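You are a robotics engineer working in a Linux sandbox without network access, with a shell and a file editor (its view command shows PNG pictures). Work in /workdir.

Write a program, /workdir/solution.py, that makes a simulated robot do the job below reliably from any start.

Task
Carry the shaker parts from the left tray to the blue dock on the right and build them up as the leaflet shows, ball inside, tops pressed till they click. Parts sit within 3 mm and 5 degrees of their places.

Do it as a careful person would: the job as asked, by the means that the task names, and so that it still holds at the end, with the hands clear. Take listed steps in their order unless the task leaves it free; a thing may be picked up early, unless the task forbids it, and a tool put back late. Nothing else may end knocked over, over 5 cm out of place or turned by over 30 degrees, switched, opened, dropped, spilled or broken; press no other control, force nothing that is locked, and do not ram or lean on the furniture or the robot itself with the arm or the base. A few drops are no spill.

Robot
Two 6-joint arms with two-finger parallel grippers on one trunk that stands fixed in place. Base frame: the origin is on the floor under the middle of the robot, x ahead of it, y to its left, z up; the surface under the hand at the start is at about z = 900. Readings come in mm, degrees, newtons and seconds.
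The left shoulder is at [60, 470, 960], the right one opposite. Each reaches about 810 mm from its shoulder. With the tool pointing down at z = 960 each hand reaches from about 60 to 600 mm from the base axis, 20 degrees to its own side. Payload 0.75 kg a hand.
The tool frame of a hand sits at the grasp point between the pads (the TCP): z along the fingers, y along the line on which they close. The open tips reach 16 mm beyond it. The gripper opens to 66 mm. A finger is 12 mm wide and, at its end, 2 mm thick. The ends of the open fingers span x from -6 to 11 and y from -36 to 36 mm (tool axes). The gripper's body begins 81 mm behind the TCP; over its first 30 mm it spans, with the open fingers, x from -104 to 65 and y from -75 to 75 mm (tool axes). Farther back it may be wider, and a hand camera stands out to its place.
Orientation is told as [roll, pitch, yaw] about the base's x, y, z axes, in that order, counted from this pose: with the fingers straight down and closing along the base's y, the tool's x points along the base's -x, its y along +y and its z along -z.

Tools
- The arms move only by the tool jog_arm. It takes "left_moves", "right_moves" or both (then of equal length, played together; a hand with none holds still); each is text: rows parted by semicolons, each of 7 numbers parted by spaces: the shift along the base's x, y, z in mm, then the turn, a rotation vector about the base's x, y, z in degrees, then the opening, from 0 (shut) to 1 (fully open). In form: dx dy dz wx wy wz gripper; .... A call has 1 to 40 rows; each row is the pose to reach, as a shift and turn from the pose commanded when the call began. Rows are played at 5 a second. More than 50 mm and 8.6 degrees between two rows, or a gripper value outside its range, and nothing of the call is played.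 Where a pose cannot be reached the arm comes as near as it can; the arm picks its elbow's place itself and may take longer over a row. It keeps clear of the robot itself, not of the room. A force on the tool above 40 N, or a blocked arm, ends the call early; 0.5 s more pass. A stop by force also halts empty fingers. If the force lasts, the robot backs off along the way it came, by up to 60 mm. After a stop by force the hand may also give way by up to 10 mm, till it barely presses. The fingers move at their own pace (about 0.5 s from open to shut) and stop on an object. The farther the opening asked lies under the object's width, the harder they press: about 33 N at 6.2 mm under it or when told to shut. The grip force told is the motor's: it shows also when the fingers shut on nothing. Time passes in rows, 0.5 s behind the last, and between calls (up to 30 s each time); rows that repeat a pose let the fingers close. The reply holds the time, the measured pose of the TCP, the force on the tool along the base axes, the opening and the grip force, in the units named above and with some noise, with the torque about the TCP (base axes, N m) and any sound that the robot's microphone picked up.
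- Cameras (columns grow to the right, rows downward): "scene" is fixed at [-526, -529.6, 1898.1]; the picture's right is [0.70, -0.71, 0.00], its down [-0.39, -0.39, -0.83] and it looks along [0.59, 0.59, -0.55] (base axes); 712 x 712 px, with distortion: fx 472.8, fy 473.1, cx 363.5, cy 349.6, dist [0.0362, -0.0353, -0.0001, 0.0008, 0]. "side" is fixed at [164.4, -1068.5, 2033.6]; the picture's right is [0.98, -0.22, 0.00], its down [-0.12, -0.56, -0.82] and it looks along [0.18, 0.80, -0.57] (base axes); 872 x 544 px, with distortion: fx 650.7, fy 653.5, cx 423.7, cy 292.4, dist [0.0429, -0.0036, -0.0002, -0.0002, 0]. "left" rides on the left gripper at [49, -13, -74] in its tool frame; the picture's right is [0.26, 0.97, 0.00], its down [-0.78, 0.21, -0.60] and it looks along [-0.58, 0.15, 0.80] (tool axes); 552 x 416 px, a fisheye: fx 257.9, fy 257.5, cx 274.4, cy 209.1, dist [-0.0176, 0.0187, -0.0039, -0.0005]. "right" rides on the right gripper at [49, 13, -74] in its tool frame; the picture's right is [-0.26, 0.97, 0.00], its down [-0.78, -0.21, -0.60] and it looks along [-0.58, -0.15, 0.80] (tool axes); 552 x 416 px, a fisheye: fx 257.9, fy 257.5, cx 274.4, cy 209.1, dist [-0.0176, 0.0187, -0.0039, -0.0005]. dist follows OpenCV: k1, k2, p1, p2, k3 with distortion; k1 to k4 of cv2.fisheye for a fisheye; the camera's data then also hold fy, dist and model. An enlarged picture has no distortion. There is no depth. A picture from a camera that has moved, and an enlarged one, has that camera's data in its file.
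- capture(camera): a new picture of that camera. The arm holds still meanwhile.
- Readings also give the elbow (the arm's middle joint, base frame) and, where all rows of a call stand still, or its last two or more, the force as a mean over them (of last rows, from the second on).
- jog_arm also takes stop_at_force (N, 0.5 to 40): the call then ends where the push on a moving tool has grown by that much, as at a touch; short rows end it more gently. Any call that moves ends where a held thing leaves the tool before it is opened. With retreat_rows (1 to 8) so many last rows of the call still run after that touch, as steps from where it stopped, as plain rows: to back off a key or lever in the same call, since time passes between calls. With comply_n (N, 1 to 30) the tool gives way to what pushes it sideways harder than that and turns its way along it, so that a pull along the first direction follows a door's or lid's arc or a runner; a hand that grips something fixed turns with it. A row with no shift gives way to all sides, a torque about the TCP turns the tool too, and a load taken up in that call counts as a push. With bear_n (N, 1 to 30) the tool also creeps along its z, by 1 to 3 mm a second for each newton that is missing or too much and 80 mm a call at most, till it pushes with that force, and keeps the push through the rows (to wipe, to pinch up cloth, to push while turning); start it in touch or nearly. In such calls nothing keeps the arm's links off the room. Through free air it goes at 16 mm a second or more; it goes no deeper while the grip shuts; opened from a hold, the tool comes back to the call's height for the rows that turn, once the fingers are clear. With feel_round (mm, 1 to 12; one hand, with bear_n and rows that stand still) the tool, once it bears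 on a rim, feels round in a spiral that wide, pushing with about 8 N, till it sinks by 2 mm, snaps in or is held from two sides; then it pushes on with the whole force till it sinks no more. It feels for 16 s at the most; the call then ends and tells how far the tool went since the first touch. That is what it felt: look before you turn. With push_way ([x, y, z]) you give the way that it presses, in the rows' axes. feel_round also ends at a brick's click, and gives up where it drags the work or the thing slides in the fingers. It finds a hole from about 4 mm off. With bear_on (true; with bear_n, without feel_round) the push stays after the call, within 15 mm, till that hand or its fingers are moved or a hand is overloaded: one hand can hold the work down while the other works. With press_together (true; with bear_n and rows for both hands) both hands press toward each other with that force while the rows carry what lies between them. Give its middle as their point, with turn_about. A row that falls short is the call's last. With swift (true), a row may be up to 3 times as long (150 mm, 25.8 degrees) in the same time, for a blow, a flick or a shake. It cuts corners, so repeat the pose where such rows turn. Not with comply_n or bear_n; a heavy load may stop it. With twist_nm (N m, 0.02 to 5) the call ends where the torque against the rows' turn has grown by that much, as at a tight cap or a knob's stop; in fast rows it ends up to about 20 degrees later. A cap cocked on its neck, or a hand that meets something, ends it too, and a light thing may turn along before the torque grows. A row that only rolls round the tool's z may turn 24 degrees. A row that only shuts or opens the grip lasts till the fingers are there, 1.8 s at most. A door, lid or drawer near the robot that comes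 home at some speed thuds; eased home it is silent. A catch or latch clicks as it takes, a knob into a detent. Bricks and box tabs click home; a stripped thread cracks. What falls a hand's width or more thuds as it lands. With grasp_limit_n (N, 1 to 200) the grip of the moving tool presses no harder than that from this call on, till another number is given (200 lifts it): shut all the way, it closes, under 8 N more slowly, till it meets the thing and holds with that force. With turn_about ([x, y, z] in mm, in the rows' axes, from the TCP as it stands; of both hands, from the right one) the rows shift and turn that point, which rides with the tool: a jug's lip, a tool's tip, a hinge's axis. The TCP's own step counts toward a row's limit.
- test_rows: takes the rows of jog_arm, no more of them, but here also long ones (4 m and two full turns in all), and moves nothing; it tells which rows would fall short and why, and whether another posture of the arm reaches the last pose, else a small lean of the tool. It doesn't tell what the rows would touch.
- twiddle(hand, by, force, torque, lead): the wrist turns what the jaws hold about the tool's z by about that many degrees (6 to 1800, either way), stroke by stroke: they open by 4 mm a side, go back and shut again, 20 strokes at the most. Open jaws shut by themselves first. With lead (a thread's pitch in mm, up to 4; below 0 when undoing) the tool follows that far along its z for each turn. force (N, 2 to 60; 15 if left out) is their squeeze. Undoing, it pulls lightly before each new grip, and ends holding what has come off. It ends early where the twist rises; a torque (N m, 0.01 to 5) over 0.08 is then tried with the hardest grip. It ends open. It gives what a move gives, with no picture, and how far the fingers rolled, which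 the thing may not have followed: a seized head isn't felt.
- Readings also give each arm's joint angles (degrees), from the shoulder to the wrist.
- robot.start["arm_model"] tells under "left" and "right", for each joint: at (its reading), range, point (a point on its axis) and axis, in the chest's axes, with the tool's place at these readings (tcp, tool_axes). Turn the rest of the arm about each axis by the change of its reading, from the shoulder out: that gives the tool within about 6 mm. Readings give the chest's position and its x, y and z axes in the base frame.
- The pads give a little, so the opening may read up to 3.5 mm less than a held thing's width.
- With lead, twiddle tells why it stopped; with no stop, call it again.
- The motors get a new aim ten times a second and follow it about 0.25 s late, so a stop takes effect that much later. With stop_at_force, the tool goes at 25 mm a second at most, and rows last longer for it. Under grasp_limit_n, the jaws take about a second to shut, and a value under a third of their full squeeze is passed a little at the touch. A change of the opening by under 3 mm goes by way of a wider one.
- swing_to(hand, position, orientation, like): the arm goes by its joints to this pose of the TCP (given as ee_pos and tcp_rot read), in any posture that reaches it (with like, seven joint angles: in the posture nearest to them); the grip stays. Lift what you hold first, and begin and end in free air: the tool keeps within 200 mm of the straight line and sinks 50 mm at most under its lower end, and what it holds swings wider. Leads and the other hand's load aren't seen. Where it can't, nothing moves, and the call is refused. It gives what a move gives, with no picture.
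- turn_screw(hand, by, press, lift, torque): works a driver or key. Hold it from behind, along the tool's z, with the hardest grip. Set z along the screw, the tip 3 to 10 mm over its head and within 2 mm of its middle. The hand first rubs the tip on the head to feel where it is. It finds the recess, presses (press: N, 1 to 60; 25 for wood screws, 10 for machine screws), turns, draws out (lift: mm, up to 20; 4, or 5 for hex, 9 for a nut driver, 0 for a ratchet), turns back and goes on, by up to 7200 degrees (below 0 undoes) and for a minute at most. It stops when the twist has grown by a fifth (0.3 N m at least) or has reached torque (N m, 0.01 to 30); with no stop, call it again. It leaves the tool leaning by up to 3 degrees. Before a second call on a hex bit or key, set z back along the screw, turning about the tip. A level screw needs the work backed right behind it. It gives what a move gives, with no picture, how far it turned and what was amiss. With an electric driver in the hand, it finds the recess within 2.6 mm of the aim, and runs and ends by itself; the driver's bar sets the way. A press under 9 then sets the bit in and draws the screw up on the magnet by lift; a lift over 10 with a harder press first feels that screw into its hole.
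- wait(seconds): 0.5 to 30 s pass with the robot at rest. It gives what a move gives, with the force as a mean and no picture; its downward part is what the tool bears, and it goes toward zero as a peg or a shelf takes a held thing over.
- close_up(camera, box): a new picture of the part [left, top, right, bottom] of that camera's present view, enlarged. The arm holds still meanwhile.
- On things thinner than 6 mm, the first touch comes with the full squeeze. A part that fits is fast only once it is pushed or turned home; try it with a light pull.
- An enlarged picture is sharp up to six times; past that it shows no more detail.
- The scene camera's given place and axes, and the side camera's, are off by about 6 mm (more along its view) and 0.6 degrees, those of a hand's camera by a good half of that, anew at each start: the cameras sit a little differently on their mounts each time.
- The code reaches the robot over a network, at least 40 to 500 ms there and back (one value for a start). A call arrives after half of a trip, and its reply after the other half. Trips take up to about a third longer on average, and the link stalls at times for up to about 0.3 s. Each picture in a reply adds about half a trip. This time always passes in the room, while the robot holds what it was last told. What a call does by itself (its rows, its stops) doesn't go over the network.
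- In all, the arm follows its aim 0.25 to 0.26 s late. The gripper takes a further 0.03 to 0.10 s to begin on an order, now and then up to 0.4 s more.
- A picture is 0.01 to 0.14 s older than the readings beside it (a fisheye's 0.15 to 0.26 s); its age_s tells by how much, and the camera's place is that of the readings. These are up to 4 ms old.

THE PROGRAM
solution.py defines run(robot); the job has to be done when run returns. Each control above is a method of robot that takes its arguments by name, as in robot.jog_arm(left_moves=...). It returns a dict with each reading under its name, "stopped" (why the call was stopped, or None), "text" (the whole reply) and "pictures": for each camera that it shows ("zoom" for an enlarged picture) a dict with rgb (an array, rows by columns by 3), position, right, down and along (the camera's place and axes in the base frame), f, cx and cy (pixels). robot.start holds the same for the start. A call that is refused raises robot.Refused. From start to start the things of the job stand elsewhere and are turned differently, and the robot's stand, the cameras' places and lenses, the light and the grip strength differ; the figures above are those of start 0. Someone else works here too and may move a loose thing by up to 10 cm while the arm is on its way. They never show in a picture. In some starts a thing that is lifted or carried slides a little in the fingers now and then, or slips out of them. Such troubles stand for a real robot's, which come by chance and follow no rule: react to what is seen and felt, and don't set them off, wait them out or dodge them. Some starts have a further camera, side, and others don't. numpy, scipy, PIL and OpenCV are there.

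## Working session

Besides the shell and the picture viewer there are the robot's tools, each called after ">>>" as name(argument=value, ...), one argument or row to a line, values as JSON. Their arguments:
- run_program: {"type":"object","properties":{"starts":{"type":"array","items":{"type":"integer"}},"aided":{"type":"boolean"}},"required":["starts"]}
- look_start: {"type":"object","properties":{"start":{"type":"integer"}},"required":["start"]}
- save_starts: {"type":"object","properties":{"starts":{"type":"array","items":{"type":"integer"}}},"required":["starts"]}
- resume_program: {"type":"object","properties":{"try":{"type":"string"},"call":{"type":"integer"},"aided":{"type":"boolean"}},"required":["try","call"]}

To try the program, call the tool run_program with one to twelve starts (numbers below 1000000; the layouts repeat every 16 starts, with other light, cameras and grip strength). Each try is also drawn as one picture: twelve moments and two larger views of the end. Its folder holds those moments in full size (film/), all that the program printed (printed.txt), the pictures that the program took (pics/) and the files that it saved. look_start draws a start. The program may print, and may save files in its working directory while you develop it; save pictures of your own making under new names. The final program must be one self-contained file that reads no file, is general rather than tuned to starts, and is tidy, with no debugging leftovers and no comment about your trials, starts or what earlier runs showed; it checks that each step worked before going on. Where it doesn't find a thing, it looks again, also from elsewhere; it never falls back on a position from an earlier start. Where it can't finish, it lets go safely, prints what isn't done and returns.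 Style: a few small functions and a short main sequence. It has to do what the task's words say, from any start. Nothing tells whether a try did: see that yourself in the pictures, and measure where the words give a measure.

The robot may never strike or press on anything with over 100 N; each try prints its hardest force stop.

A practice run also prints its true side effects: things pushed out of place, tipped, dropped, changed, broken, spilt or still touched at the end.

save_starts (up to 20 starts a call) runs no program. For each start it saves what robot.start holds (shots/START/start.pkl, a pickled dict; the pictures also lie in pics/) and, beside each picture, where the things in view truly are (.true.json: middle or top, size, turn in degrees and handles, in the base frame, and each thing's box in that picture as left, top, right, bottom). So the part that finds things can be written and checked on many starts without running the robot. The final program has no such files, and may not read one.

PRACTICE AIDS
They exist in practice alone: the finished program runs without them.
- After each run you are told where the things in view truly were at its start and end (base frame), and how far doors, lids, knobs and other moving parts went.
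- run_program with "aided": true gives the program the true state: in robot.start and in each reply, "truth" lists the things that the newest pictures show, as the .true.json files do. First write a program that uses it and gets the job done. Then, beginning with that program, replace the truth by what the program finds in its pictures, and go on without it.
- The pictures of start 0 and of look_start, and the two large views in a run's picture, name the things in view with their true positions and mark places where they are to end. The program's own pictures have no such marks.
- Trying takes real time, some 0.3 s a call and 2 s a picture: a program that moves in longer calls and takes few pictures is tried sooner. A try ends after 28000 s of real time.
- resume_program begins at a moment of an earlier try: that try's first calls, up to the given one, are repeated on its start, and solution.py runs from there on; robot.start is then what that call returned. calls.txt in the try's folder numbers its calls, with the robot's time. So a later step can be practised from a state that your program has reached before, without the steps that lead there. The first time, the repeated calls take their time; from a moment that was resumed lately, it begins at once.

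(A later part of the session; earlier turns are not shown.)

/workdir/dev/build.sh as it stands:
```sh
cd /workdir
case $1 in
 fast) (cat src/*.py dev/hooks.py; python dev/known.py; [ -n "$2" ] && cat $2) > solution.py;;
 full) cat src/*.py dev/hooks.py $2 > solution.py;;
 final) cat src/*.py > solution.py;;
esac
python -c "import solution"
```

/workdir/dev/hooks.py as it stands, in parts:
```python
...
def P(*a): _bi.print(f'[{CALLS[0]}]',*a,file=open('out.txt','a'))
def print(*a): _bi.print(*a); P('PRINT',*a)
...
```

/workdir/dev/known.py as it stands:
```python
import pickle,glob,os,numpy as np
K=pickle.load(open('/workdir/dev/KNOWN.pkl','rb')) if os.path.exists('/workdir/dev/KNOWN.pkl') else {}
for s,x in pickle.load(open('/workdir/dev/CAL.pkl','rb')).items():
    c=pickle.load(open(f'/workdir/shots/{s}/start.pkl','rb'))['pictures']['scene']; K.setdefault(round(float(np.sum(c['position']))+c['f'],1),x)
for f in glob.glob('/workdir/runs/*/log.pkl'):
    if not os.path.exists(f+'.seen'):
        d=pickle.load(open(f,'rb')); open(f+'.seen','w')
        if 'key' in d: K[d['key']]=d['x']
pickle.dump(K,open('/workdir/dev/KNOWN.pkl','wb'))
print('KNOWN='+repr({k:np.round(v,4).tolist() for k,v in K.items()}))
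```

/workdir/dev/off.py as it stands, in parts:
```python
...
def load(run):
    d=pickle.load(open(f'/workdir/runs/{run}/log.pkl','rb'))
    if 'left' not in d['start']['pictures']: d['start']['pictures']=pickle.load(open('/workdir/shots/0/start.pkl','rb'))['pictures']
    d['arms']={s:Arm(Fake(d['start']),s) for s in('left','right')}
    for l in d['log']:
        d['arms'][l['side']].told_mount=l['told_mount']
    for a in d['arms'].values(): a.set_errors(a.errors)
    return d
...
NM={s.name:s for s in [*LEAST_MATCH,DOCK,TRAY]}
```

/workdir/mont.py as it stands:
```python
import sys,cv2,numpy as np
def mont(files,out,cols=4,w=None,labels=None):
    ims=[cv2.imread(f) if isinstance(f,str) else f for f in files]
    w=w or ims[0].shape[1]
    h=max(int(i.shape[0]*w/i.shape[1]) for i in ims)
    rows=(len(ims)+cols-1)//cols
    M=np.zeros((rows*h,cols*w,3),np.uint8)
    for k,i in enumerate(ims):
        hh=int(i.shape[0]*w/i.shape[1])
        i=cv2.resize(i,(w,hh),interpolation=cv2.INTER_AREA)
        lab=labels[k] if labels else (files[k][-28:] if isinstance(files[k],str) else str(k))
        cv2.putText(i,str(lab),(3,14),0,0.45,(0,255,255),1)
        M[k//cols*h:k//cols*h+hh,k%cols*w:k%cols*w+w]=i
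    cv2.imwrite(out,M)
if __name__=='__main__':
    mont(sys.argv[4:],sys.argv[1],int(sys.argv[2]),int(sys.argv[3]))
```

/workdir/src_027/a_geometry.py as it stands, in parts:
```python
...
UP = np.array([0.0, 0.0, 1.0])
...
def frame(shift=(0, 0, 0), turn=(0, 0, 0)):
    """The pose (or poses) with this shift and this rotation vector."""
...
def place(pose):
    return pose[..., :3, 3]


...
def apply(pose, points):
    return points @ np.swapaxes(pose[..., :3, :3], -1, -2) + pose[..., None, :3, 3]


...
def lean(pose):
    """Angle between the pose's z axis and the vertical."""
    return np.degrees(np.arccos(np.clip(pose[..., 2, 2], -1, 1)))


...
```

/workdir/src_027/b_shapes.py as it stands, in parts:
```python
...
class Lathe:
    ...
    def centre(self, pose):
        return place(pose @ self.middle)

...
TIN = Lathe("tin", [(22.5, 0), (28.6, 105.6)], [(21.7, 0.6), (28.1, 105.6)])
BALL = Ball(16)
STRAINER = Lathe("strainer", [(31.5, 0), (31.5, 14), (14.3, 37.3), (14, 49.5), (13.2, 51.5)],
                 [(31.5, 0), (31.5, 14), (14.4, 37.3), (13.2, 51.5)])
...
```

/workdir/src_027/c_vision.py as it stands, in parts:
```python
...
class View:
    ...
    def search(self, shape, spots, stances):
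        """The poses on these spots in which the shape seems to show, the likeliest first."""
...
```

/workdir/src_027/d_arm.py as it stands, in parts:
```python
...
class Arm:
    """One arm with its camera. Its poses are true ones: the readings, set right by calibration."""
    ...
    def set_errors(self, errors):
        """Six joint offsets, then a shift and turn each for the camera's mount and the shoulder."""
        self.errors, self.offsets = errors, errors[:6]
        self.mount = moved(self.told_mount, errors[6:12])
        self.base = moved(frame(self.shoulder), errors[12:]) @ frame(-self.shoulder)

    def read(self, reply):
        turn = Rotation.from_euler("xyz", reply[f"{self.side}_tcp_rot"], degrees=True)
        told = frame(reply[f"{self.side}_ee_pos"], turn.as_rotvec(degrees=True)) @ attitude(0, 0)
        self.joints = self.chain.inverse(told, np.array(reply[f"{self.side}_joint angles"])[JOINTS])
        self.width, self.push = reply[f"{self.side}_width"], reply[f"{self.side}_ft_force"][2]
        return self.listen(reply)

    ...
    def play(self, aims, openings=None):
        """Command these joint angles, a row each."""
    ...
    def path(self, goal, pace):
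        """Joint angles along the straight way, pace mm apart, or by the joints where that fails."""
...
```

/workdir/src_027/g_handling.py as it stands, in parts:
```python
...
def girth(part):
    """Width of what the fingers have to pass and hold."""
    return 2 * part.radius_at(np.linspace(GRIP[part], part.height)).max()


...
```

>>> run_program(
  starts=[15,320,323,332],
  aided=true,
)

```text
start 15: the program ran to its end; ended at 1134 s after 877 calls; force stops 0; side effects: none; picture: runs/028_start15/film.png
truly, at the start (base frame, mm): shaker tin middle [343.0, 303.0, 957.0], turned -156.0 degrees; chilling ball middle [470.0, 307.0, 920.0], turned -164.0 degrees; copper jigger middle [562.0, 233.0, 935.0], turned -171.0 degrees; strainer top middle [370.0, 145.0, 930.0], turned -90.0 degrees; shaker cap middle [325.0, 24.0, 911.0], turned -3.0 degrees; drying tray middle [405.0, 235.0, 906.0], turned -90.0 degrees; plastic cup middle [400.0, 460.0, 944.0], turned -90.0 degrees; plastic cup middle [510.0, 460.0, 944.0], turned 10.0 degrees; plastic cup middle [360.0, 560.0, 944.0], turned 60.0 degrees; plastic cup middle [470.0, 550.0, 944.0], turned -40.0 degrees; lane two send button middle [621.0, 152.0, 902.0], slid to -0.0 (shut 0.0, open 2.0); lane three send button middle [607.0, -80.0, 902.0], slid to -0.0 (shut 0.0, open 2.0); lane one send button middle [650.0, 386.0, 902.0], slid to -0.0 (shut 0.0, open 2.0); shaker dock middle [420.0, -420.0, 920.0], turned -90.0 degrees
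truly, at the end (base frame, mm): shaker tin middle [343.0, 303.0, 957.0], turned -156.0 degrees; chilling ball middle [415.0, -171.0, 916.0], turned -92.0 degrees; copper jigger middle [562.0, 233.0, 935.0], turned -171.0 degrees; strainer top middle [370.0, 145.0, 930.0], turned -90.0 degrees; shaker cap middle [325.0, 24.0, 911.0], turned -3.0 degrees; lane three send button middle [607.0, -80.0, 902.0], slid to -0.0 (shut 0.0, open 2.0); lane four send button middle [611.0, -312.0, 902.0], slid to -0.0 (shut 0.0, open 2.0); shaker dock middle [420.0, -420.0, 920.0], turned -90.0 degrees; plastic cup middle [400.0, 460.0, 944.0], turned -90.0 degrees; plastic cup middle [360.0, 560.0, 944.0], turned 60.0 degrees; leaflet middle [750.0, -204.0, 1033.0], turned -86.0 degrees; plastic cup middle [470.0, 550.0, 944.0], turned -40.0 degrees; plastic cup middle [510.0, 460.0, 944.0], turned 10.0 degrees; tall glass middle [400.0, 690.0, 975.0], turned -90.0 degrees; lane two send button middle [621.0, 152.0, 902.0], slid to -0.0 (shut 0.0, open 2.0); drying tray middle [405.0, 235.0, 906.0], turned -90.0 degrees
truly, parts that move: lane two send button slides from 0 (shut) to 2 (open) mm: -0 at the start, -0 to -0 on the way, -0 at the end; lane three send button slides from 0 (shut) to 2 (open) mm: -0 at the start, -0 to -0 on the way, -0 at the end; lane one send button slides from 0 (shut) to 2 (open) mm: -0 at the start, -0 to -0 on the way, -0 at the end; lane four send button slides from 0 (shut) to 2 (open) mm: -0 at the start, -0 to -0 on the way, -0 at the end

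start 320: the program ran to its end; ended at 1139 s after 766 calls; force stops 0; side effects: none; picture: runs/028_start320/film.png
truly, at the start (base frame, mm): shaker tin middle [351.0, 403.0, 957.0], turned -86.0 degrees; chilling ball middle [452.0, 402.0, 920.0], turned -67.0 degrees; copper jigger middle [394.0, 336.0, 939.0], turned 103.0 degrees; strainer top middle [365.0, 209.0, 930.0], turned -6.0 degrees; shaker cap middle [574.0, 373.0, 911.0], turned 25.0 degrees; plastic cup middle [400.0, 510.0, 944.0], turned -90.0 degrees; plastic cup middle [510.0, 510.0, 944.0], turned 10.0 degrees; drying tray middle [402.0, 311.0, 906.0], turned -86.0 degrees; plastic cup middle [360.0, 610.0, 944.0], turned 60.0 degrees; plastic cup middle [470.0, 600.0, 944.0], turned -40.0 degrees; shaker dock middle [420.0, -370.0, 920.0], turned -90.0 degrees; lane one send button middle [650.0, 437.0, 902.0], slid to -0.0 (shut 0.0, open 2.0); jigger middle [600.0, 630.0, 944.0], turned -90.0 degrees; tall glass middle [400.0, 740.0, 975.0], turned -90.0 degrees; lid middle [580.0, 750.0, 1129.0], turned -70.0 degrees; orange juice bottle middle [580.0, 750.0, 1016.0], turned -70.0 degrees
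truly, at the end (base frame, mm): shaker tin middle [364.0, 371.0, 957.0], turned -82.0 degrees; chilling ball middle [414.0, -176.0, 916.0], turned 159.0 degrees; copper jigger middle [394.0, 336.0, 939.0], turned 103.0 degrees; strainer top middle [365.0, 209.0, 930.0], turned -6.0 degrees; shaker cap middle [574.0, 373.0, 911.0], turned 25.0 degrees; shaker dock middle [420.0, -370.0, 920.0], turned -90.0 degrees; lane four send button middle [611.0, -261.0, 902.0], slid to -0.0 (shut 0.0, open 2.0); lane three send button middle [607.0, -30.0, 902.0], slid to -0.0 (shut 0.0, open 2.0); leaflet middle [739.0, -137.0, 1033.0], turned -93.0 degrees; plastic cup middle [400.0, 510.0, 944.0], turned -90.0 degrees; plastic cup middle [360.0, 610.0, 944.0], turned 60.0 degrees; drying tray middle [402.0, 311.0, 906.0], turned -86.0 degrees; plastic cup middle [510.0, 510.0, 944.0], turned 10.0 degrees; plastic cup middle [470.0, 600.0, 944.0], turned -40.0 degrees; lane five send button middle [629.0, -494.0, 902.0], slid to -0.0 (shut 0.0, open 2.0); tall glass middle [400.0, 740.0, 975.0], turned -90.0 degrees
truly, parts that move: lane one send button slides from 0 (shut) to 2 (open) mm: -0 at the start, -0 to -0 on the way, -0 at the end; lane two send button slides from 0 (shut) to 2 (open) mm: -0 at the start, -0 to -0 on the way, -0 at the end; lane three send button slides from 0 (shut) to 2 (open) mm: -0 at the start, -0 to -0 on the way, -0 at the end; lane four send button slides from 0 (shut) to 2 (open) mm: -0 at the start, -0 to -0 on the way, -0 at the end; lane five send button slides from 0 (shut) to 2 (open) mm: -0 at the start, -0 to -0 on the way, -0 at the end

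start 323: the program ran to its end; ended at 710 s after 756 calls; force stops 0; side effects: sk strainer is still touched; picture: runs/028_start323/film.png
truly, at the start (base frame, mm): shaker tin middle [252.0, 371.0, 953.0], turned -40.0 degrees; chilling ball middle [361.0, 292.0, 920.0], turned -59.0 degrees; copper jigger middle [431.0, -8.0, 935.0], turned 92.0 degrees; strainer top middle [288.0, 87.0, 930.0], turned -110.0 degrees; shaker cap middle [362.0, 66.0, 915.0], turned -100.0 degrees; drying tray middle [341.0, 177.0, 906.0], turned -89.0 degrees; plastic cup middle [350.0, 410.0, 944.0], turned -90.0 degrees; plastic cup middle [460.0, 410.0, 944.0], turned 10.0 degrees; plastic cup middle [310.0, 510.0, 944.0], turned 60.0 degrees; lane three send button middle [557.0, -130.0, 902.0], slid to -0.0 (shut 0.0, open 2.0); plastic cup middle [420.0, 500.0, 944.0], turned -40.0 degrees; lane two send button middle [571.0, 102.0, 902.0], slid to -0.0 (shut 0.0, open 2.0); lane one send button middle [600.0, 336.0, 902.0], slid to -0.0 (shut 0.0, open 2.0)
truly, at the end (base frame, mm): shaker tin middle [370.0, -438.0, 969.0], turned 151.0 degrees; chilling ball middle [373.0, -442.0, 936.0], turned 119.0 degrees; copper jigger middle [431.0, -8.0, 935.0], turned 92.0 degrees; strainer top middle [371.0, -438.0, 1043.0], turned -138.0 degrees; shaker cap middle [362.0, 66.0, 915.0], turned -100.0 degrees; shaker dock middle [370.0, -470.0, 920.0], turned -90.0 degrees; lane four send button middle [561.0, -362.0, 902.0], slid to -0.0 (shut 0.0, open 2.0); plastic cup middle [310.0, 510.0, 944.0], turned 60.0 degrees; plastic cup middle [350.0, 410.0, 944.0], turned -90.0 degrees; lane five send button middle [579.0, -594.0, 902.0], slid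 to -0.0 (shut 0.0, open 2.0); plastic cup middle [420.0, 500.0, 944.0], turned -40.0 degrees; tall glass middle [350.0, 640.0, 975.0], turned -90.0 degrees; plastic cup middle [460.0, 410.0, 944.0], turned 10.0 degrees; lid middle [530.0, 650.0, 1129.0], turned -70.0 degrees; lane three send button middle [557.0, -130.0, 902.0], slid to -0.0 (shut 0.0, open 2.0); drying tray middle [341.0, 177.0, 906.0], turned -89.0 degrees
truly, parts that move: lane three send button slides from 0 (shut) to 2 (open) mm: -0 at the start, -0 to -0 on the way, -0 at the end; lane two send button slides from 0 (shut) to 2 (open) mm: -0 at the start, -0 to -0 on the way, -0 at the end; lane one send button slides from 0 (shut) to 2 (open) mm: -0 at the start, -0 to -0 on the way, -0 at the end; lane four send button slides from 0 (shut) to 2 (open) mm: -0 at the start, -0 to -0 on the way, -0 at the end; lane five send button slides from 0 (shut) to 2 (open) mm: -0 at the start, -0 to -0 on the way, -0 at the end
Mishap: the tin is not in the right hand.
Mishap: the right arm was stopped: stopped in row 3 (right hand): the held thing left the tool; the commanded pose is now the measured one.

start 332: the program ran to its end; ended at 752 s after 809 calls; force stops 0; side effects: sk strainer is still touched; picture: runs/028_start332/film.png
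truly, at the start (base frame, mm): shaker tin middle [309.0, 379.0, 957.0], turned 9.0 degrees; chilling ball middle [513.0, 366.0, 916.0], turned -16.0 degrees; copper jigger middle [492.0, 101.0, 935.0], turned -179.0 degrees; strainer top middle [330.0, 206.0, 930.0], turned -144.0 degrees; shaker cap middle [445.0, -11.0, 911.0], turned 32.0 degrees; drying tray middle [341.0, 296.0, 906.0], turned -91.0 degrees; plastic cup middle [350.0, 510.0, 944.0], turned -90.0 degrees; plastic cup middle [460.0, 510.0, 944.0], turned 10.0 degrees; lane two send button middle [571.0, 202.0, 902.0], slid to -0.0 (shut 0.0, open 2.0); lane three send button middle [557.0, -30.0, 902.0], slid to -0.0 (shut 0.0, open 2.0); plastic cup middle [310.0, 610.0, 944.0], turned 60.0 degrees; plastic cup middle [420.0, 600.0, 944.0], turned -40.0 degrees; lane one send button middle [600.0, 437.0, 902.0], slid to -0.0 (shut 0.0, open 2.0); shaker dock middle [370.0, -370.0, 920.0], turned -90.0 degrees; lane four send button middle [561.0, -261.0, 902.0], slid to -0.0 (shut 0.0, open 2.0)
truly, at the end (base frame, mm): shaker tin middle [370.0, -338.0, 969.0], turned -60.0 degrees; chilling ball middle [371.0, -340.0, 936.0], turned 3.0 degrees; copper jigger middle [492.0, 101.0, 935.0], turned -179.0 degrees; strainer top middle [370.0, -338.0, 1043.0], turned 165.0 degrees; shaker cap middle [445.0, -11.0, 911.0], turned 32.0 degrees; shaker dock middle [370.0, -370.0, 920.0], turned -90.0 degrees; lane four send button middle [561.0, -261.0, 902.0], slid to -0.0 (shut 0.0, open 2.0); plastic cup middle [350.0, 510.0, 944.0], turned -90.0 degrees; lane five send button middle [579.0, -494.0, 902.0], slid to -0.0 (shut 0.0, open 2.0); plastic cup middle [310.0, 610.0, 944.0], turned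 60.0 degrees; drying tray middle [341.0, 296.0, 906.0], turned -91.0 degrees; plastic cup middle [460.0, 510.0, 944.0], turned 10.0 degrees; plastic cup middle [420.0, 600.0, 944.0], turned -40.0 degrees; lane three send button middle [557.0, -30.0, 902.0], slid to -0.0 (shut 0.0, open 2.0); tall glass middle [350.0, 740.0, 975.0], turned -90.0 degrees; lid middle [530.0, 750.0, 1129.0], turned -70.0 degrees
truly, parts that move: lane two send button slides from 0 (shut) to 2 (open) mm: -0 at the start, -0 to -0 on the way, -0 at the end; lane three send button slides from 0 (shut) to 2 (open) mm: -0 at the start, -0 to -0 on the way, -0 at the end; lane one send button slides from 0 (shut) to 2 (open) mm: -0 at the start, -0 to -0 on the way, -0 at the end; lane four send button slides from 0 (shut) to 2 (open) mm: -0 at the start, -0 to -0 on the way, -0 at the end; lane five send button slides from 0 (shut) to 2 (open) mm: -0 at the start, -0 to -0 on the way, -0 at the end; shaker lid turns from 0 (shut) to 100 (open) degrees: 100 at the start, 100 to 100 on the way, 100 at the end
Mishap: the tin does not show where it was expected.
```

```bash
cd /workdir; grep -h DROP runs/028_start15/out.txt | sort -k3,3 -s | cut -c1-170; echo; grep -h DROP runs/028_start320/out.txt | sort -k3,3 -s| cut -c1-170
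```

```text
[112] DROP 0 hold [ 4.59 -0.16 13.55] w 30.3 hand [-0.25  0.11 -0.13] ball [ -0.16   2.37 -81.87] 0.54 true [  0.   0. -80.] 3 y axis [-0.64  0.77]
[278] DROP 0 hold [ 3.43 -0.16  9.78] w 30.1 hand [-0.37 -0.33 -1.51] ball [ -0.03   0.1  -79.91] 0.97 true [  0.   0. -79.] 2 y axis [-0.64  0.77]
[437] DROP 0 hold [ 4.88 -0.17 11.42] w 30.2 hand [ 0.14 -0.04  0.01] ball [  1.25   0.53 -81.16] 0.50 true [  0.   0. -78.] 2 y axis [-0.64  0.77]
[602] DROP 0 hold [ 4.37 -0.18 12.63] w 30.3 hand [-0.22 -0.02 -0.59] ball [ -0.09   0.16 -80.38] 0.96 true [  0.   0. -81.] 3 y axis [-0.64  0.77]
[755] DROP 0 hold [ 2.66 -0.31 10.71] w 30.3 hand [ 0.78  0.28 -0.59] ball [  2.09   0.41 -82.95] 0.51 true [  0.   1. -82.] 6 y axis [-0.64  0.77]
[154] DROP 1 hold [ 4.37 -0.15 12.3 ] w 30.2 hand [-0.01 -0.23 -0.06] ball [  1.68   0.99 -80.83] 0.60 true [  0.   0. -75.] 3 y axis [-0.64  0.77]
[313] DROP 1 hold [ 4.04 -0.15 11.5 ] w 30.3 hand [ 0.28 -0.2   0.06] ball [  3.52   1.25 -81.03] 0.51 true [  0.   0. -68.] 2 y axis [-0.64  0.77]
[477] DROP 1 hold [ 3.29 -0.15  9.53] w 30.4 hand [ 0.01  0.18 -0.39] ball [  1.14   0.29 -81.58] 0.53 true [  0.   0. -77.] 3 y axis [-0.64  0.77]
[638] DROP 1 hold [ 2.63 -0.16 11.85] w 30.4 hand [ 0.43  0.7  -0.28] ball [ -0.47   1.36 -80.75] 0.51 true [  0.   0. -70.] 3 y axis [-0.64  0.77]
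[799] DROP 1 hold [ 3.52 -0.17 10.56] w 30.2 hand [-0.05 -0.05 -0.08] ball [  1.8    1.13 -80.72] 0.53 true [  0.   0. -71.] 7 y axis [-0.64  0.77]
[199] DROP 2 hold [ 4.86 -0.15 13.74] w 30.3 hand [ 0.02 -0.33  1.03] ball [  1.95   0.75 -82.05] 0.56 true [ -1.   0. -81.] 2 y axis [-0.64  0.77]
[358] DROP 2 hold [ 2.24 -0.16 10.42] w 30.6 hand [-0.52 -0.18 -1.91] ball [  1.19   0.77 -80.29] 0.48 true [  0.   0. -71.] 2 y axis [-0.64  0.77]
[524] DROP 2 hold [ 2.48 -0.2  12.69] w 30.2 hand [ 0.2  -0.16  0.74] ball [  3.06   1.23 -81.54] 0.55 true [  0.   0. -75.] 3 y axis [-0.64  0.77]
[680] DROP 2 hold [ 3.07 -0.2  11.33] w 30.3 hand [0.05 0.05 0.83] ball [  2.26   0.37 -80.72] 0.48 true [  0.   0. -77.] 4 y axis [-0.64  0.77]
[841] DROP 2 hold [ 1.68 -0.22  7.85] w 30.2 hand [ 0.34 -0.44 -0.3 ] ball [  0.2   -0.32 -82.59] 0.98 true [  0.   0. -82.] 7 y axis [-0.64  0.76]
[244] DROP 3 hold [ 4.19 -0.14 12.15] w 30.4 hand [-0.17 -0.6  -1.27] ball [ -0.24  -0.18 -80.69] 0.98 true [  0.   0. -80.] 2 y axis [-0.64  0.77]
[404] DROP 3 hold [ 3.74 -0.16 11.87] w 30.4 hand [ 0.04 -0.28  0.65] ball [ -0.11  -0.09 -80.16] 0.93 true [  0.   0. -80.] 2 y axis [-0.64  0.77]
[567] DROP 3 hold [ 1.41 -0.22  9.23] w 30.2 hand [-0.49 -0.37 -1.22] ball [ -0.64  -0.26 -82.41] 0.97 true [  0.   0. -83.] 4 y axis [-0.64  0.77]
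[722] DROP 3 hold [ 2.77 -0.15 11.05] w 30.3 hand [-0.47 -0.67  0.93] ball [ -0.42  -0.49 -81.17] 0.97 true [  0.   0. -81.] 5 y axis [-0.64  0.77]
[877] DROP 3 hold [ 3.11 -0.17 11.16] w 30.4 hand [0.14 0.12 0.73] ball [ -0.12  -0.15 -80.33] 0.99 true [  0.   0. -80.] 7 y axis [-0.64  0.77]

[105] DROP 0 hold [ 4.41  0.13 13.66] w 30.7 hand [-0.26 -0.15 -0.86] ball [  0.2   -0.19 -79.34] 0.99 true [  0.   0. -79.] 1 y axis [-0.64  0.77]
[240] DROP 0 hold [ 4.43 -0.03 12.6 ] w 30.6 hand [-0.33 -0.79 -1.58] ball [ -0.84  -0.69 -78.91] 0.91 true [ -1.  -1. -79.] 2 y axis [-0.64  0.77]
[386] DROP 0 hold [ 3.11  0.12 11.75] w 30.2 hand [-0.19 -1.47 -0.77] ball [  0.95  -0.06 -77.88] 0.89 true [  1.   0. -78.] 3 y axis [-0.65  0.76]
[521] DROP 0 hold [ 3.11 -0.01 13.66] w 30.6 hand [-0.21 -0.38  0.34] ball [ -0.45   0.31 -79.88] 0.92 true [  0.   0. -81.] 2 y axis [-0.64  0.77]
[662] DROP 0 hold [ 3.93 -0.05 13.07] w 30.6 hand [-0.65 -0.38  0.62] ball [ -0.36   0.19 -78.12] 0.94 true [ -1.   0. -78.] 4 y axis [-0.65  0.76]
[134] DROP 1 hold [ 3.5  -0.03 12.37] w 30.2 hand [-0.7  -0.36 -0.45] ball [  1.15   0.72 -80.3 ] 0.47 true [  0.   0. -81.] 0 y axis [-0.64  0.77]
[270] DROP 1 hold [ 4.52 -0.04 14.44] w 30.8 hand [-1.38 -0.89  0.22] ball [  1.17   0.87 -78.51] 0.56 true [  0.   0. -79.] 2 y axis [-0.64  0.76]
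[420] DROP 1 hold [ 4.8   0.01 13.82] w 30.6 hand [-0.44 -0.08 -1.48] ball [ -0.5    0.17 -79.76] 0.95 true [  0.   0. -79.] 3 y axis [-0.64  0.77]
[549] DROP 1 hold [ 4.33 -0.05 11.33] w 30.6 hand [-0.5  -0.2  -0.39] ball [  1.02   1.03 -82.03] 0.54 true [  0.   0. -76.] 3 y axis [-0.64  0.77]
[692] DROP 1 hold [1.63 0.   8.69] w 30.4 hand [-1.35 -1.13  0.31] ball [  0.61  -0.16 -82.27] 0.70 true [ -1.  -1. -76.] 4 y axis [-0.64  0.77]
[179] DROP 2 hold [ 4.83 -0.02 13.96] w 30.8 hand [-0.83 -0.75  0.49] ball [ -0.14   0.17 -79.26] 0.65 true [  0.   0. -75.] 2 y axis [-0.65  0.76]
[315] DROP 2 hold [ 4.27 -0.01 11.95] w 30.8 hand [-1.24 -0.03 -0.94] ball [  0.23   0.23 -80.23] 0.51 true [ -1.   0. -74.] 2 y axis [-0.64  0.77]
[453] DROP 2 hold [ 3.27 -0.02 11.73] w 30.7 hand [-0.43 -0.44 -1.12] ball [  1.84   2.17 -82.52] 0.53 true [  0.   0. -77.] 1 y axis [-0.65  0.76]
[601] DROP 2 hold [ 3.63 -0.02 12.32] w 30.6 hand [-0.49 -1.66 -0.62] ball [ -0.36  -0.91 -80.32] 0.91 true [ -1.   0. -78.] 3 y axis [-0.65  0.76]
[725] DROP 2 hold [ 5.16 -0.01 12.69] w 30.6 hand [-0.66 -0.1   0.01] ball [  0.73   0.65 -80.32] 0.52 true [  0.   0. -77.] 5 y axis [-0.64  0.77]
[210] DROP 3 hold [ 3.49  0.09 11.79] w 30.5 hand [-0.68 -0.81 -2.29] ball [ -0.75  -0.68 -83.28] 0.95 true [ -1.  -1. -84.] 2 y axis [-0.64  0.77]
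[357] DROP 3 hold [ 4.79 -0.07 13.82] w 30.3 hand [-0.27 -0.05  0.83] ball [ -0.12   0.59 -80.01] 0.96 true [  0.   0. -81.] 3 y axis [-0.65  0.76]
[492] DROP 3 hold [ 3.68  0.07 11.81] w 30.4 hand [-0.48 -1.17 -2.4 ] ball [ -0.53  -0.93 -79.99] 0.93 true [ -1.  -1. -80.] 1 y axis [-0.64  0.77]
[631] DROP 3 hold [ 4.32 -0.01 13.37] w 30.4 hand [-1.02 -0.58  0.81] ball [ -0.9   -0.12 -79.7 ] 0.97 true [  0.   0. -81.] 4 y axis [-0.64  0.77]
[766] DROP 3 hold [ 2.34  0.02 12.1 ] w 30.5 hand [-0.36 -0.07 -2.8 ] ball [ -0.7   -0.01 -82.82] 0.94 true [  0.   0. -84.] 5 y axis [-0.64  0.77]
```

```bash
cd /workdir && cat > dev/landrep.py <<'E'
import re,sys
for r in sys.argv[1:]:
    print('==',r); cur=''; last=None
    for x in open(f'runs/{r}/out.txt'):
        if 'bring_over/landings tin' in x or 'check_hold/bring_over strainer' in x or 'ball' in x and ('seen_at_goal/' in x or 'bring_over' in x):
            if cur: print(cur); cur=''
            m=re.search(r'(tin|strainer|ball) (\d\.\d\d).* at (\[.*?\]) lean (\S+) (.*)',x); print(m[1][0],m[2],re.sub(' +',' ',m[3]),m[4],m[5].replace('.0','').replace(' ',''),end=' ')
        if 'TRIAL' in x: print(x.split('TRIAL')[1].strip())
        if 'STEP' in x or 'SIDE' in x:
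            v=[float(a) for a in re.findall(r'-?\d+\.?\d*',x)][1:]
            k=(v[4],v[5],v[7],v[8],v[12])
            ch=last is None or abs(k[2]-last[2])>1 or k[:2]!=last[:2] or k[4]!=last[4]
            if 'STEP' in x: cur+=f" {v[3]:.1f}"+(f"!{v[4-1+0+0]:.0f}" if 0 else '')
            b=v[5:10]; t=v[10:15]; k=(b[0],b[1],b[3],t[3]); ch=last is None or abs(k[2]-last[2])>1 or k[:2]!=last[:2] or k[3]!=last[3]
            if ch or 'SIDE' in x: cur+=f"({v[0]:.1f},{v[1]:.1f},{v[2]:.1f}"+(f" B{b[0]:.0f},{b[1]:.0f} t{b[3]:.0f} T{t[3]:.0f}" if ch else '')+")"; last=k+(0,) if ch else last
    print(cur)
E
python dev/landrep.py 028_start323 028_start332
```

```text
== 028_start323
t 0.80 [ 370.9 -439.7 969.4] 0.5 ([371,-438,969],0) b 0.85 [ 371.4 -439.9 1055.1] 0.1 ([369,-438,1056],1) b 1.00 [ 369.9 -440.7 937. ] 0.5 ([369,-439,936],1) t 0.88 [ 370.9 -439.1 969.6] 0.5 ([371,-438,969],0) s 0.96 [ 371.1 -440.3 1069.5] 0.7 ([371,-438,1069],1) (0, 0)
 2.4(-0.1,0.1,10.9 B-439,936 t99 T150) 1.8 2.0 2.7 2.5 2.1 2.0
t 0.77 [ 370.9 -439.5 969.4] 1.0 ([371,-438,969],0) s 0.97 [ 370.7 -441.1 1066.3] 0.3 ([370,-439,1065],1) (1, 0)
 2.2 5.3 7.2 7.3 2.7(-1.0,0.4,3.1 B-438,936 t99 T150) 3.6(-0.5,0.3,2.7 B-439,936 t99 T150) 3.8
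t 0.79 [ 370.9 -439.5 969.3] 1.1 ([371,-438,969],0) s 0.93 [ 371.2 -439.1 1065.6] 3.3 ([371,-437,1065],3) (-1, 0)
 2.3 2.1 3.1 1.7 2.0 2.3
t 0.79 [ 370.7 -439.4 969.3] 1.2 ([371,-438,969],0) s 0.95 [ 370.9 -440.8 1066. ] 0.3 ([371,-439,1065],0) (0, 1)
 3.2 2.3 3.7 2.7 2.7 2.7 2.2 3.9(0.2,0.2,2.0 B-437,936 t100 T150)
t 0.81 [ 370.4 -439.5 969.3] 1.2 ([371,-438,969],0) s 0.90 [ 369.5 -440.2 1066.5] 0.3 ([369,-438,1066],0) (0, -1)
 3.2(0.0,0.7,10.5 B-435,936 t106 T150) 2.5 3.2 2.5(0.2,-0.2,6.1 B-436,936 t106 T150) 1.9 2.2 2.4
t 0.75 [ 370.5 -439.5 969.2] 1.3 ([371,-438,969],0) s 0.93 [ 372.3 -440.5 1066.7] 0.5 ([372,-439,1066],1) (2, 0)
 3.1 1.4 5.9 8.3 12.0
t 0.78 [ 370.6 -439.6 969.3] 1.3 ([371,-438,969],0) s 0.89 [ 369.4 -441.3 1064.9] 2.9 ([369,-439,1064],2) (-2, 0)
 1.9(-0.3,0.2,8.9 B-439,936 t103 T150) 2.7 5.1 4.8 6.8 8.5 1.7(-1.9,-0.5,2.9 B-438,936 t94 T150) 1.6(-1.1,-0.3,2.6 B-438,936 t92 T150) 5.5
t 0.87 [ 370.5 -439.3 969.3] 1.3 ([371,-438,969],0) s 0.88 [ 371.9 -439. 1066.8] 0.4 ([372,-437,1066],1) (0, 2)
 2.7 3.1 4.2 6.4 6.7 8.8 9.6
t 0.84 [ 370.5 -439.4 969.3] 1.3 ([371,-438,969],0) s 0.89 [ 370.6 -439.3 1066.2] 1.9 ([370,-438,1066],1) (0, -2)
 2.0(-0.1,0.1,10.8 B-437,936 t86 T150) 2.4 4.4 5.6 6.3 7.8 8.8 10.3(0.4,0.3,7.5 B-435,936 t85 T150)
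t 0.78 [ 370.1 -440.3 969.2] 1.2 ([371,-438,969],0) s 0.75 [ 369.3 -442.5 1066.7] 2.0 ([369,-440,1066],2) (0, 0)
 2.3(-0.0,0.1,10.7 B-437,936 t85 T149) 1.2 2.6 3.3 2.5 3.0 2.6(0.5,-0.1,1.1)(0.5,-0.1,0.9)(0.3,-0.2,1.3)(1.1,-0.1,2.4)(3.4,0.8,4.0 B-436,936 t88 T149)(4.2,-0.0,4.2 B-436,937 t89 T149)(3.7,-0.4,3.7 B-436,937 t89 T150)(3.8,0.3,3.1 B-438,937 t98 T150)(2.3,-0.3,1.9 B-438,936 t98 T150)(1.8,-0.2,1.6)(1.9,0.0,1.4)(0.5,0.2,1.2)(-0.0,0.4,1.6)(-0.1,0.3,1.8)(-0.3,-0.2,2.2)(-0.6,-0.1,2.5)(-1.6,-0.1,3.6 B-436,936 t89 T150)(-1.6,-0.1,3.8)(-1.6,-0.1,3.8)(-2.9,0.0,2.9 B-437,937 t84 T150)(-3.0,0.1,2.9 B-438,937 t82 T150)(-3.1,0.1,2.9)(-3.1,-0.2,2.9)(-2.9,-0.3,3.0 B-438,936 t82 T150)(-2.4,-0.3,3.5)(-0.8,-0.1,4.0)(0.8,0.9,4.0 B-437,936 t83 T150)(1.0,0.0,3.8 B-438,936 t84 T150)(-0.1,-0.1,1.8)(-0.3,0.0,1.4)(-0.7,0.6,1.1 B-437,936 t84 T150)(-0.6,1.9,1.7 B-433,936 t106 T150)(-0.8,2.7,1.8)(-0.0,3.4,3.5)(0.2,3.4,3.8)(0.6,3.6,4.0)(0.6,2.9,3.9)(0.1,2.3,2.2)(0.1,1.4,1.8 B-433,936 t108 T150)(-0.7,1.2,1.6)(-0.6,0.5,2.3)(-0.0,-0.2,2.9)(0.1,-0.6,3.0)(0.1,-0.9,3.3 B-434,936 t108 T150)(0.2,-1.2,3.5)(0.3,-1.3,3.5)(0.3,-2.3,3.4 B-434,936 t108 T151)(0.1,-3.4,2.7 B-443,936 t119 T151)(0.1,-3.4,2.5 B-443,936 t119 T150)(0.0,-3.4,2.3)(-0.4,-2.8,2.2)(-0.7,-1.7,2.3 B-443,936 t119 T151)(-0.4,-1.8,3.6 B-442,936 t119 T151)(-0.4,-1.1,4.0)(1.2,-1.2,4.7)(0.9,-0.1,3.8)
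== 028_start332
t 0.87 [ 378.9 -334.7 969.8] 0.4 ([371,-338,969],0) b 0.90 [ 379.4 -335.9 1055.7] 0.2 ([369,-339,1057],1) b 0.97 [ 377.8 -335.1 936.9] 0.4 ([369,-338,936],1) t 0.96 [ 379.6 -334.4 969.7] 0.2 ([371,-338,969],0) s 0.93 [ 378.4 -334.4 1069.6] 0.6 ([370,-337,1069],1) (0, 0)
 2.7(-0.1,-0.1,10.6 B-338,936 t-40 T-60) 2.5 3.0 3.7 2.7 3.2 2.9
t 0.86 [ 378.7 -334.7 969.8] 0.3 ([371,-338,969],0) s 0.93 [ 380.5 -335.6 1065.5] 0.1 ([372,-338,1065],0) (1, 0)
 3.7 3.1 4.3 2.7 3.0 1.3 3.0
t 0.94 [ 379.8 -334.4 969.7] 0.1 ([371,-338,969],0) s 0.95 [ 380.1 -334.9 1065.4] 1.0 ([372,-338,1065],1) (-1, 0)
 3.4 3.9 2.9 3.2 2.8 3.7 2.5
t 0.98 [ 379.8 -334.3 969.9] 0.2 ([371,-338,969],0) s 0.95 [ 380.8 -335.8 1067.2] 0.1 ([372,-339,1067],1) (0, 1)
 3.1 3.3 4.4 4.4 2.1 2.3 2.9
t 0.88 [ 379. -334.7 970.1] 0.2 ([371,-338,969],0) s 0.96 [ 379.3 -335.3 1064.8] 2.0 ([371,-338,1064],2) (0, -1)
 3.3 2.9 3.2 2.8 2.8 3.7 2.1
t 0.88 [ 378.8 -334.7 970.2] 0.3 ([371,-338,969],0) s 0.94 [ 378.1 -334.7 1066.6] 0.2 ([370,-338,1066],0) (2, 0)
 4.2 3.1 3.6 5.2 6.7 7.9 8.4 9.4
t 0.86 [ 378.8 -334.5 970.2] 0.2 ([371,-337,969],0) s 0.94 [ 378.7 -335.2 1067.6] 2.8 ([370,-338,1067],2) (-2, 0)
 1.9(-0.4,0.1,9.4 B-338,936 t-44 T-60) 3.4 5.1 5.9 6.0 8.6 9.1
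t 0.92 [ 378.8 -334.3 970. ] 0.3 ([371,-337,969],0) s 0.94 [ 379.4 -335.2 1065.3] 0.5 ([371,-338,1065],1) (0, 2)
 2.2(-0.1,0.3,10.7 B-337,936 t-40 T-60) 3.2 5.2 10.0
t 0.91 [ 378.6 -334.5 969.9] 0.3 ([371,-337,969],0) s 0.95 [ 379.9 -335.4 1067. ] 1.2 ([372,-338,1066],1) (0, -2)
 3.3(0.2,-0.2,10.5 B-334,936 t-29 T-60) 3.3 3.3 3.5 3.9 6.2 7.4(-0.4,-0.4,7.0 B-333,936 t-29 T-59) 9.1
t 0.88 [ 378.9 -334.4 969.9] 0.4 ([371,-337,969],0) s 0.93 [ 378. -335. 1066.1] 1.3 ([370,-338,1066],1) (0, 0)
 3.7 3.2 3.0 2.8 3.4 3.2(-0.7,0.1,0.9)(0.6,0.3,1.6)(1.0,-0.1,1.8)(1.3,-0.1,2.2 B-337,936 t-9 T-59)(2.2,0.0,3.9)(3.4,0.4,4.5 B-337,937 t-9 T-59)(4.2,0.3,4.8)(5.0,-0.7,4.7)(3.1,-0.7,3.1)(2.4,0.0,2.8)(1.8,0.4,2.4 B-337,936 t-9 T-59)(-0.8,-0.6,1.4)(-0.1,0.2,1.7)(0.1,0.3,2.0)(0.2,-0.1,2.5)(0.1,0.1,2.8 B-338,936 t-8 T-59)(-2.5,0.1,2.9)(-2.0,0.3,4.2)(-1.8,0.3,4.4)(-1.8,-0.1,4.2)(-2.1,0.2,3.9)(-3.8,-0.5,1.6)(-3.7,-0.6,1.9 B-338,936 t-10 T-59)(-2.9,-0.3,2.4)(-2.3,-0.1,3.4)(-1.1,0.1,4.1)(0.6,0.6,4.6 B-335,936 t-10 T-59)(0.9,0.7,3.8)(0.4,0.2,3.5)(0.4,-0.1,3.4)(-0.5,1.2,2.4)(-0.5,1.3,2.2)(-0.7,1.8,2.3)(-0.4,2.5,2.6 B-334,936 t-12 T-59)(-0.3,2.9,3.2)(0.5,3.0,3.8)(0.9,3.6,4.1 B-334,937 t-12 T-59)(0.4,3.4,3.6 B-334,936 t-12 T-59)(0.3,2.2,2.9)(0.3,0.7,1.9)(-0.2,0.4,1.7)(-0.6,0.4,1.8)(-0.7,-0.1,1.7)(-0.4,-0.6,2.0)(-0.4,-1.6,3.3 B-335,936 t-12 T-59)(0.0,-2.0,3.8)(0.4,-2.2,3.9 B-341,936 t-7 T-59)(0.3,-2.2,3.6 B-341,936 t-7 T-60)(-0.0,-3.9,3.0 B-343,936 t1 T-60)(-0.0,-4.0,2.9 B-343,936 t6 T-60)(0.7,-2.9,3.0 B-343,936 t3 T-60)(0.1,-2.3,2.7 B-342,936 t3 T-60)(-0.5,-1.6,2.7)(-0.4,-1.5,2.7 B-340,936 t3 T-60)(-0.6,-0.5,2.8)(-0.5,-0.3,3.2)
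```

```bash
cd /workdir && cat > dev/pairs.py <<'E'
exec(open('/workdir/dev/off.py').read())
TN={'tin':'shaker tin','ball':'chilling ball','strainer':'strainer top','cap':'shaker cap','jigger':'copper jigger'}
def pairs(pats=('019','020','024','026','027','028')):
    for pat in pats:
        for r in sorted(glob.glob(f'/workdir/runs/{pat}_start*')):
            if not os.path.exists(r+'/log.pkl'): continue
            d=load(os.path.basename(r)); L=d['log']; seen=set()
            for i,(a,b) in enumerate(zip(L,L[1:])):
                if 'bring_over' in a['stack'] and 'check_hold' not in a['stack'] and 'check_hold' in b['stack'] and 'items' in a and 'items' in b:
                    n=b['items'][0][0]
                    if n in seen or n in('tin','jigger'): continue
                    seen.add(n); yield os.path.basename(r),d,i,a,b
def tr(l,n): return np.array([t['centre'] for t in l['truth'] if t['name']==TN[n]][0])
if __name__=='__main__':
    R={}; S=[]
    for r,d,i,a,b in pairs():
        (na,pa),(nb,pb)=a['items'][0],b['items'][0]
        try: ta,tb=tr(a,na),tr(b,nb)
        except IndexError: continue
        ea=place(pa@frame(UP*NM[na].height))-ta-UP*NM[na].height/2; eb=NM[nb].centre(pb)-tb
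        way=a['pose'][:2,1]; M=np.array([[way[1],-way[0]],way])
        R.setdefault(nb,[]).append([*(eb-ea),*M@(eb-ea)[:2],a['match'],b['match'],180-lean(b['pose'])])
        S.append(dict(run=r,i=i,a=a,b=b,start=d['start']))
        if nb=='strainer': print(r,i,np.array(R[nb][-1]))
    for n,v in R.items(): print(n,len(v),np.mean(v,0),np.std(v,0))
    pickle.dump(S,open('/workdir/dev/PAIRS.pkl','wb'))
E
python dev/pairs.py
```

```text
019_start13 183 [ 0.04 -0.99  0.03 -0.61 -0.79  0.72  0.92 11.26]
019_start5 81 [ 0.48 -1.55  0.93 -0.07 -1.62  0.69  0.9   5.03]
019_start7 98 [-0.2  -0.41 -0.18 -0.27 -0.37  0.88  0.93 14.27]
019_start9 197 [ 0.23 -0.71 -1.15 -0.02 -0.74  0.67  0.89  5.57]
020_start10 104 [-0.13  0.19  0.88 -0.13  0.19  0.92  0.91 10.32]
020_start11 105 [ 0.1  -0.69 -0.09 -0.25 -0.64  0.57  0.84  0.36]
020_start12 120 [ 0.81  0.11  1.13  0.8  -0.18  0.91  0.93 11.16]
020_start14 93 [ 0.99  0.13  0.79  0.98 -0.22  0.91  0.91  9.74]
020_start15 96 [ 0.47 -0.34 -1.05  0.4  -0.42  0.87  0.93 14.94]
020_start8 106 [ 0.25 -0.52 -0.71  0.06 -0.58  0.81  0.9  11.07]
024_start320 90 [-0.25 -0.83 -0.7  -0.52 -0.69  0.62  0.88  4.85]
024_start321 104 [ 0.19  0.06  0.84  0.2  -0.02  0.9   0.91 16.07]
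024_start322 280 [-0.53  0.18  0.53 -0.29  0.48  0.6   0.92 10.32]
024_start323 91 [-0.01 -0.42 -1.16 -0.01 -0.42  0.78  0.97 20.71]
024_start324 156 [0.23 0.58 0.77 0.41 0.46 0.91 0.9  9.93]
024_start325 93 [ 0.75 -0.03  0.14  0.7  -0.29  0.91  0.93 15.26]
024_start326 94 [-0.04 -0.15  0.45 -0.07 -0.14  0.76  0.87 25.82]
024_start327 113 [ 0.57  0.33 -0.77  0.62  0.23  0.55  0.89 10.47]
026_start328 112 [ 1.08  0.42 13.19  1.16  0.03  0.57  0.43  9.95]
027_start329 106 [-0.26  1.29  0.71  0.2   1.3   0.62  0.88  4.74]
027_start330 78 [-0.56  0.24 -0.15 -0.56  0.24  0.9   0.83  9.45]
027_start331 72 [-0.79 -0.71  0.85 -1.04 -0.22  0.6   0.86  0.35]
027_start332 65 [-0.69  0.46  0.51 -0.49  0.67  0.93  0.93 10.64]
027_start333 80 [ 0.36  0.29  0.61  0.46 -0.    0.81  0.91 10.45]
027_start334 85 [-0.6  -0.57  0.03 -0.76 -0.33  0.79  0.91  5.51]
027_start335 79 [ 0.27  0.06  0.12  0.28  0.01  0.89  0.91 14.95]
028_start323 69 [-0.25 -0.99 -0.05 -0.26 -0.99  0.88  0.96 20.54]
028_start332 78 [-0.19 -1.18 -0.1  -0.58 -1.05  0.96  0.93 10.81]
ball 28 [ 1.11  0.07 -0.86  1.12 -0.24  0.83  0.88  6.51] [0.92 0.76 1.32 0.96 0.66 0.04 0.06 6.55]
strainer 28 [ 0.08 -0.21  0.59  0.01 -0.22  0.78  0.89 10.88] [0.49 0.61 2.51 0.53 0.58 0.13 0.09 5.66]
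cap 26 [-0.23 -0.    0.73 -0.23  0.08  0.85  0.9   8.44] [0.38 0.51 0.38 0.34 0.53 0.05 0.04 5.76]
```

```bash
cd /workdir && cat > dev/pairs2.py <<'E'
__name__='x'
exec(open('/workdir/dev/pairs.py').read())
R=[]
for r,d,i,a,b in pairs():
    if b['items'][0][0]!='ball': continue
    L=d['log']; pa,pb=a['items'][0][1],b['items'][0][1]
    ea=place(pa@frame(UP*TIN.height))-tr(a,'tin')-UP*TIN.height/2
    ef=place(pa@frame(UP*20))-tr(a,'tin')
    k=max(j for j in range(i) if 'pick' in L[j]['stack'] and 'check_hold' not in L[j]['stack']); l=L[k]
    c=BALL.centre(l['items'][0][1]); eye=place(l['camera']); z=916+4*(c[2]>918.5); c2=eye+(c-eye)*(z-eye[2])/(c[2]-eye[2])
    h0,h1=apply(inv(l['pose']),np.array([c,c2])); h2=apply(inv(L[k+1]['pose']),BALL.centre(L[k+1]['items'][0][1]))[0]; h3=apply(inv(b['pose']),BALL.centre(pb))[0]
    ht=apply(inv(b['pose']),tr(b,'ball')+ea)[0]
    e=place(inv(b['pose'])@b['camera']); h4=e+(h3-e)*(h1[2]-e[2])/(h3[2]-e[2])
    print(r,h0[::2],h1[::2],h2[::2],h3[::2],h4[::2],'true',ht,(ef-ea)[:2]); R.append([apply(b['pose'],h)[0]-tr(b,'ball')-ea for h in(h0,h1,h2,h3,h4)])
print(np.mean(R,0),np.std(R,0),sep='\n')
E
python dev/pairs2.py
```

```text
019_start13 [ 2.94 11.77] [ 2.13 13.23] [ 2.08 12.47] [ 2.45 11.71] [ 1.6  13.23] true [ 2.41  0.09 11.76] [-0.43  0.03]
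019_start5 [ 3.4  12.77] [ 3.2  13.17] [ 3.   13.22] [ 3.21 12.87] [ 3.06 13.17] true [ 2.94  1.38 13.82] [-0.65 -0.34]
019_start7 [ 3.32 13.37] [ 2.98 14.  ] [ 3.29 12.97] [ 3.55 12.68] [ 2.85 14.  ] true [ 3.58  0.42 13.38] [-0.72 -0.42]
019_start9 [ 4.06 12.81] [ 4.28 12.37] [3.15 9.68] [3.51 8.96] [ 1.7  12.37] true [3.56 0.56 9.17] [-1.31 -0.17]
020_start10 [ 4.04 12.77] [ 3.9  13.05] [ 3.73 11.95] [ 2.46 13.48] [ 2.69 13.05] true [ 3.89  0.64 11.92] [-0.94 -0.48]
020_start11 [ 4.32 12.1 ] [ 3.98 12.74] [ 4.26 12.11] [ 3.29 13.29] [ 3.6  12.74] true [ 4.6   0.65 12.35] [-0.53  0.07]
020_start12 [ 3.19 10.31] [ 2.62 11.35] [ 1.58 13.65] [ 1.73 12.44] [ 2.34 11.35] true [ 3.57  0.08 10.9 ] [-0.83  0.18]
020_start14 [ 4.09 12.13] [ 3.96 12.36] [ 4.42 12.32] [ 4.61 12.08] [ 4.45 12.36] true [ 5.13 -0.52 12.82] [-0.38  0.12]
020_start15 [ 4.06 11.06] [ 3.72 11.67] [ 4.68 11.68] [ 3.17 13.93] [ 4.41 11.67] true [ 5.    0.8  11.02] [-0.95 -0.38]
020_start8 [ 5.62 12.1 ] [ 4.8  13.77] [ 4.6  14.06] [ 4.3  14.29] [ 4.55 13.77] true [ 5.79  0.42 10.45] [-1.14 -0.24]
024_start320 [ 4.37 11.7 ] [ 3.89 12.58] [ 3.18 10.86] [ 3.5  10.39] [ 2.27 12.58] true [ 3.68  0.33 10.15] [-0.15 -0.1 ]
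024_start321 [ 3.58 13.14] [ 3.24 13.84] [ 4.06 14.04] [ 4.15 14.  ] [ 4.22 13.84] true [ 4.22 -0.8  15.27] [-0.9   0.64]
024_start322 [ 2.71 11.14] [ 2.4  11.77] [ 2.49 11.29] [ 1.01 13.49] [ 1.88 11.77] true [ 3.65 -0.56 11.27] [-0.64 -0.46]
024_start323 [ 3.67 13.04] [ 2.89 14.54] [ 2.54 15.04] [ 2.48 15.2 ] [ 2.82 14.54] true [ 3.86 -0.76 12.01] [-1.12  0.16]
024_start324 [ 3.59 12.44] [ 3.49 12.63] [ 4.23 11.65] [ 4.97 13.5 ] [ 5.43 12.63] true [ 5.42  0.98 13.72] [-0.35  0.11]
024_start325 [ 2.47 10.85] [ 1.63 12.33] [1.08 8.84] [1.26 8.67] [-0.92 12.33] true [2.5  0.72 8.2 ] [-0.33 -0.02]
024_start326 [ 3.87 11.65] [ 3.35 12.71] [ 0.78 10.08] [1.71 9.1 ] [-0.22 12.71] true [ 3.57 -0.15  7.47] [-0.75  0.11]
024_start327 [ 3.75 14.31] [ 3.46 14.89] [ 3.78 13.24] [ 2.37 16.43] [ 3.13 14.89] true [ 4.59 -0.17 14.25] [-0.11 -0.16]
026_start328 [ 4.14 11.  ] [ 3.44 12.41] [ 3.13 13.06] [ 3.04 12.94] [ 3.3  12.41] true [ 4.1   1.01 11.93] [-0.88 -0.16]
027_start329 [ 4.62 13.05] [ 4.14 14.04] [ 3.77 11.74] [ 4.04 11.15] [ 2.58 14.04] true [ 3.93 -0.89 12.2 ] [-0.98  0.55]
027_start330 [ 3.43 13.23] [ 3.07 13.91] [ 4.09 13.38] [ 2.58 15.3 ] [ 3.32 13.91] true [ 4.85 -0.12 13.74] [-0.86  0.14]
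027_start331 [ 3.85 12.78] [ 3.43 13.65] [ 3.04 14.59] [ 2.67 15.25] [ 3.46 13.65] true [ 3.28 -0.25 14.07] [-0.68  0.18]
027_start332 [ 3.26 10.36] [ 3.08 10.67] [ 2.33 11.91] [ 1.46 12.1 ] [ 2.32 10.67] true [ 3.92 -1.06 10.8 ] [-0.74 -0.14]
027_start333 [ 5.66 13.15] [ 4.67 14.92] [ 5.66 14.12] [ 5.87 13.88] [ 5.3  14.92] true [ 6.05  0.48 14.6 ] [-0.19 -0.06]
027_start334 [ 4.39 14.38] [ 4.07 15.01] [ 5.49 13.64] [ 6.96 18.12] [ 8.41 15.01] true [ 7.77  0.53 17.28] [-0.09  0.1 ]
027_start335 [ 3.29 13.41] [ 2.76 14.44] [ 2.08 15.67] [ 2.03 15.26] [ 2.46 14.44] true [ 3.97  0.12 13.57] [-0.67  0.26]
028_start323 [ 1.98 11.24] [ 1.21 12.65] [ 0.87 10.16] [-0.27 10.65] [-1.42 12.65] true [1.79 0.18 9.33] [-0.71  0.12]
028_start332 [ 3.71 11.31] [ 3.56 11.57] [ 2.02 11.29] [ 1.15 11.28] [ 0.97 11.57] true [3.12 0.66 9.24] [-0.5   0.19]
[[ 0.38 -0.19 -0.17]
 [ 0.88 -0.13 -0.95]
 [ 0.91 -0.2  -0.36]
 [ 1.11  0.07 -0.86]
 [ 1.27  0.11 -0.95]]
[[0.7  0.81 1.72]
 [0.71 0.83 1.84]
 [0.74 0.66 1.62]
 [0.92 0.76 1.32]
 [1.22 0.71 1.61]]
```

```bash
cd /workdir && cat > dev/replay.py <<'E'


# ======== development: play logged aims again, with the truth after each
def _run(robot):
    RUN,A,B=REPLAY
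    d=_pk.load(open(f'/workdir/runs/{RUN}/log.pkl','rb')); robot.start=d['start']; arm=Arm(robot,'right'); arm.set_errors(d['x'][18:36])
    plays=[p for p in d['plays'] if p['side']=='right']; arm.aim=[p for p in plays if p['call']<=A][-1]['aim']; arm.opening=girth(STRAINER)-11
    for p in plays:
        if A<p['call']<=B:
            arm.play([p['aim']]); t={o['name']:o for o in robot.close_up(camera='right',box=[176,108,376,308])['truth']}
            P(p['call'],place(arm.pose).round(1),place(p['pose']).round(1),arm.push,*[(*map(int,t[n]['centre']),t[n]['tilt']) for n in('chilling ball','shaker tin','strainer top') if n in t])
REPLAY=('024_start323',350,364)
E
bash dev/build.sh full dev/replay.py
```

```text
(no output)
```

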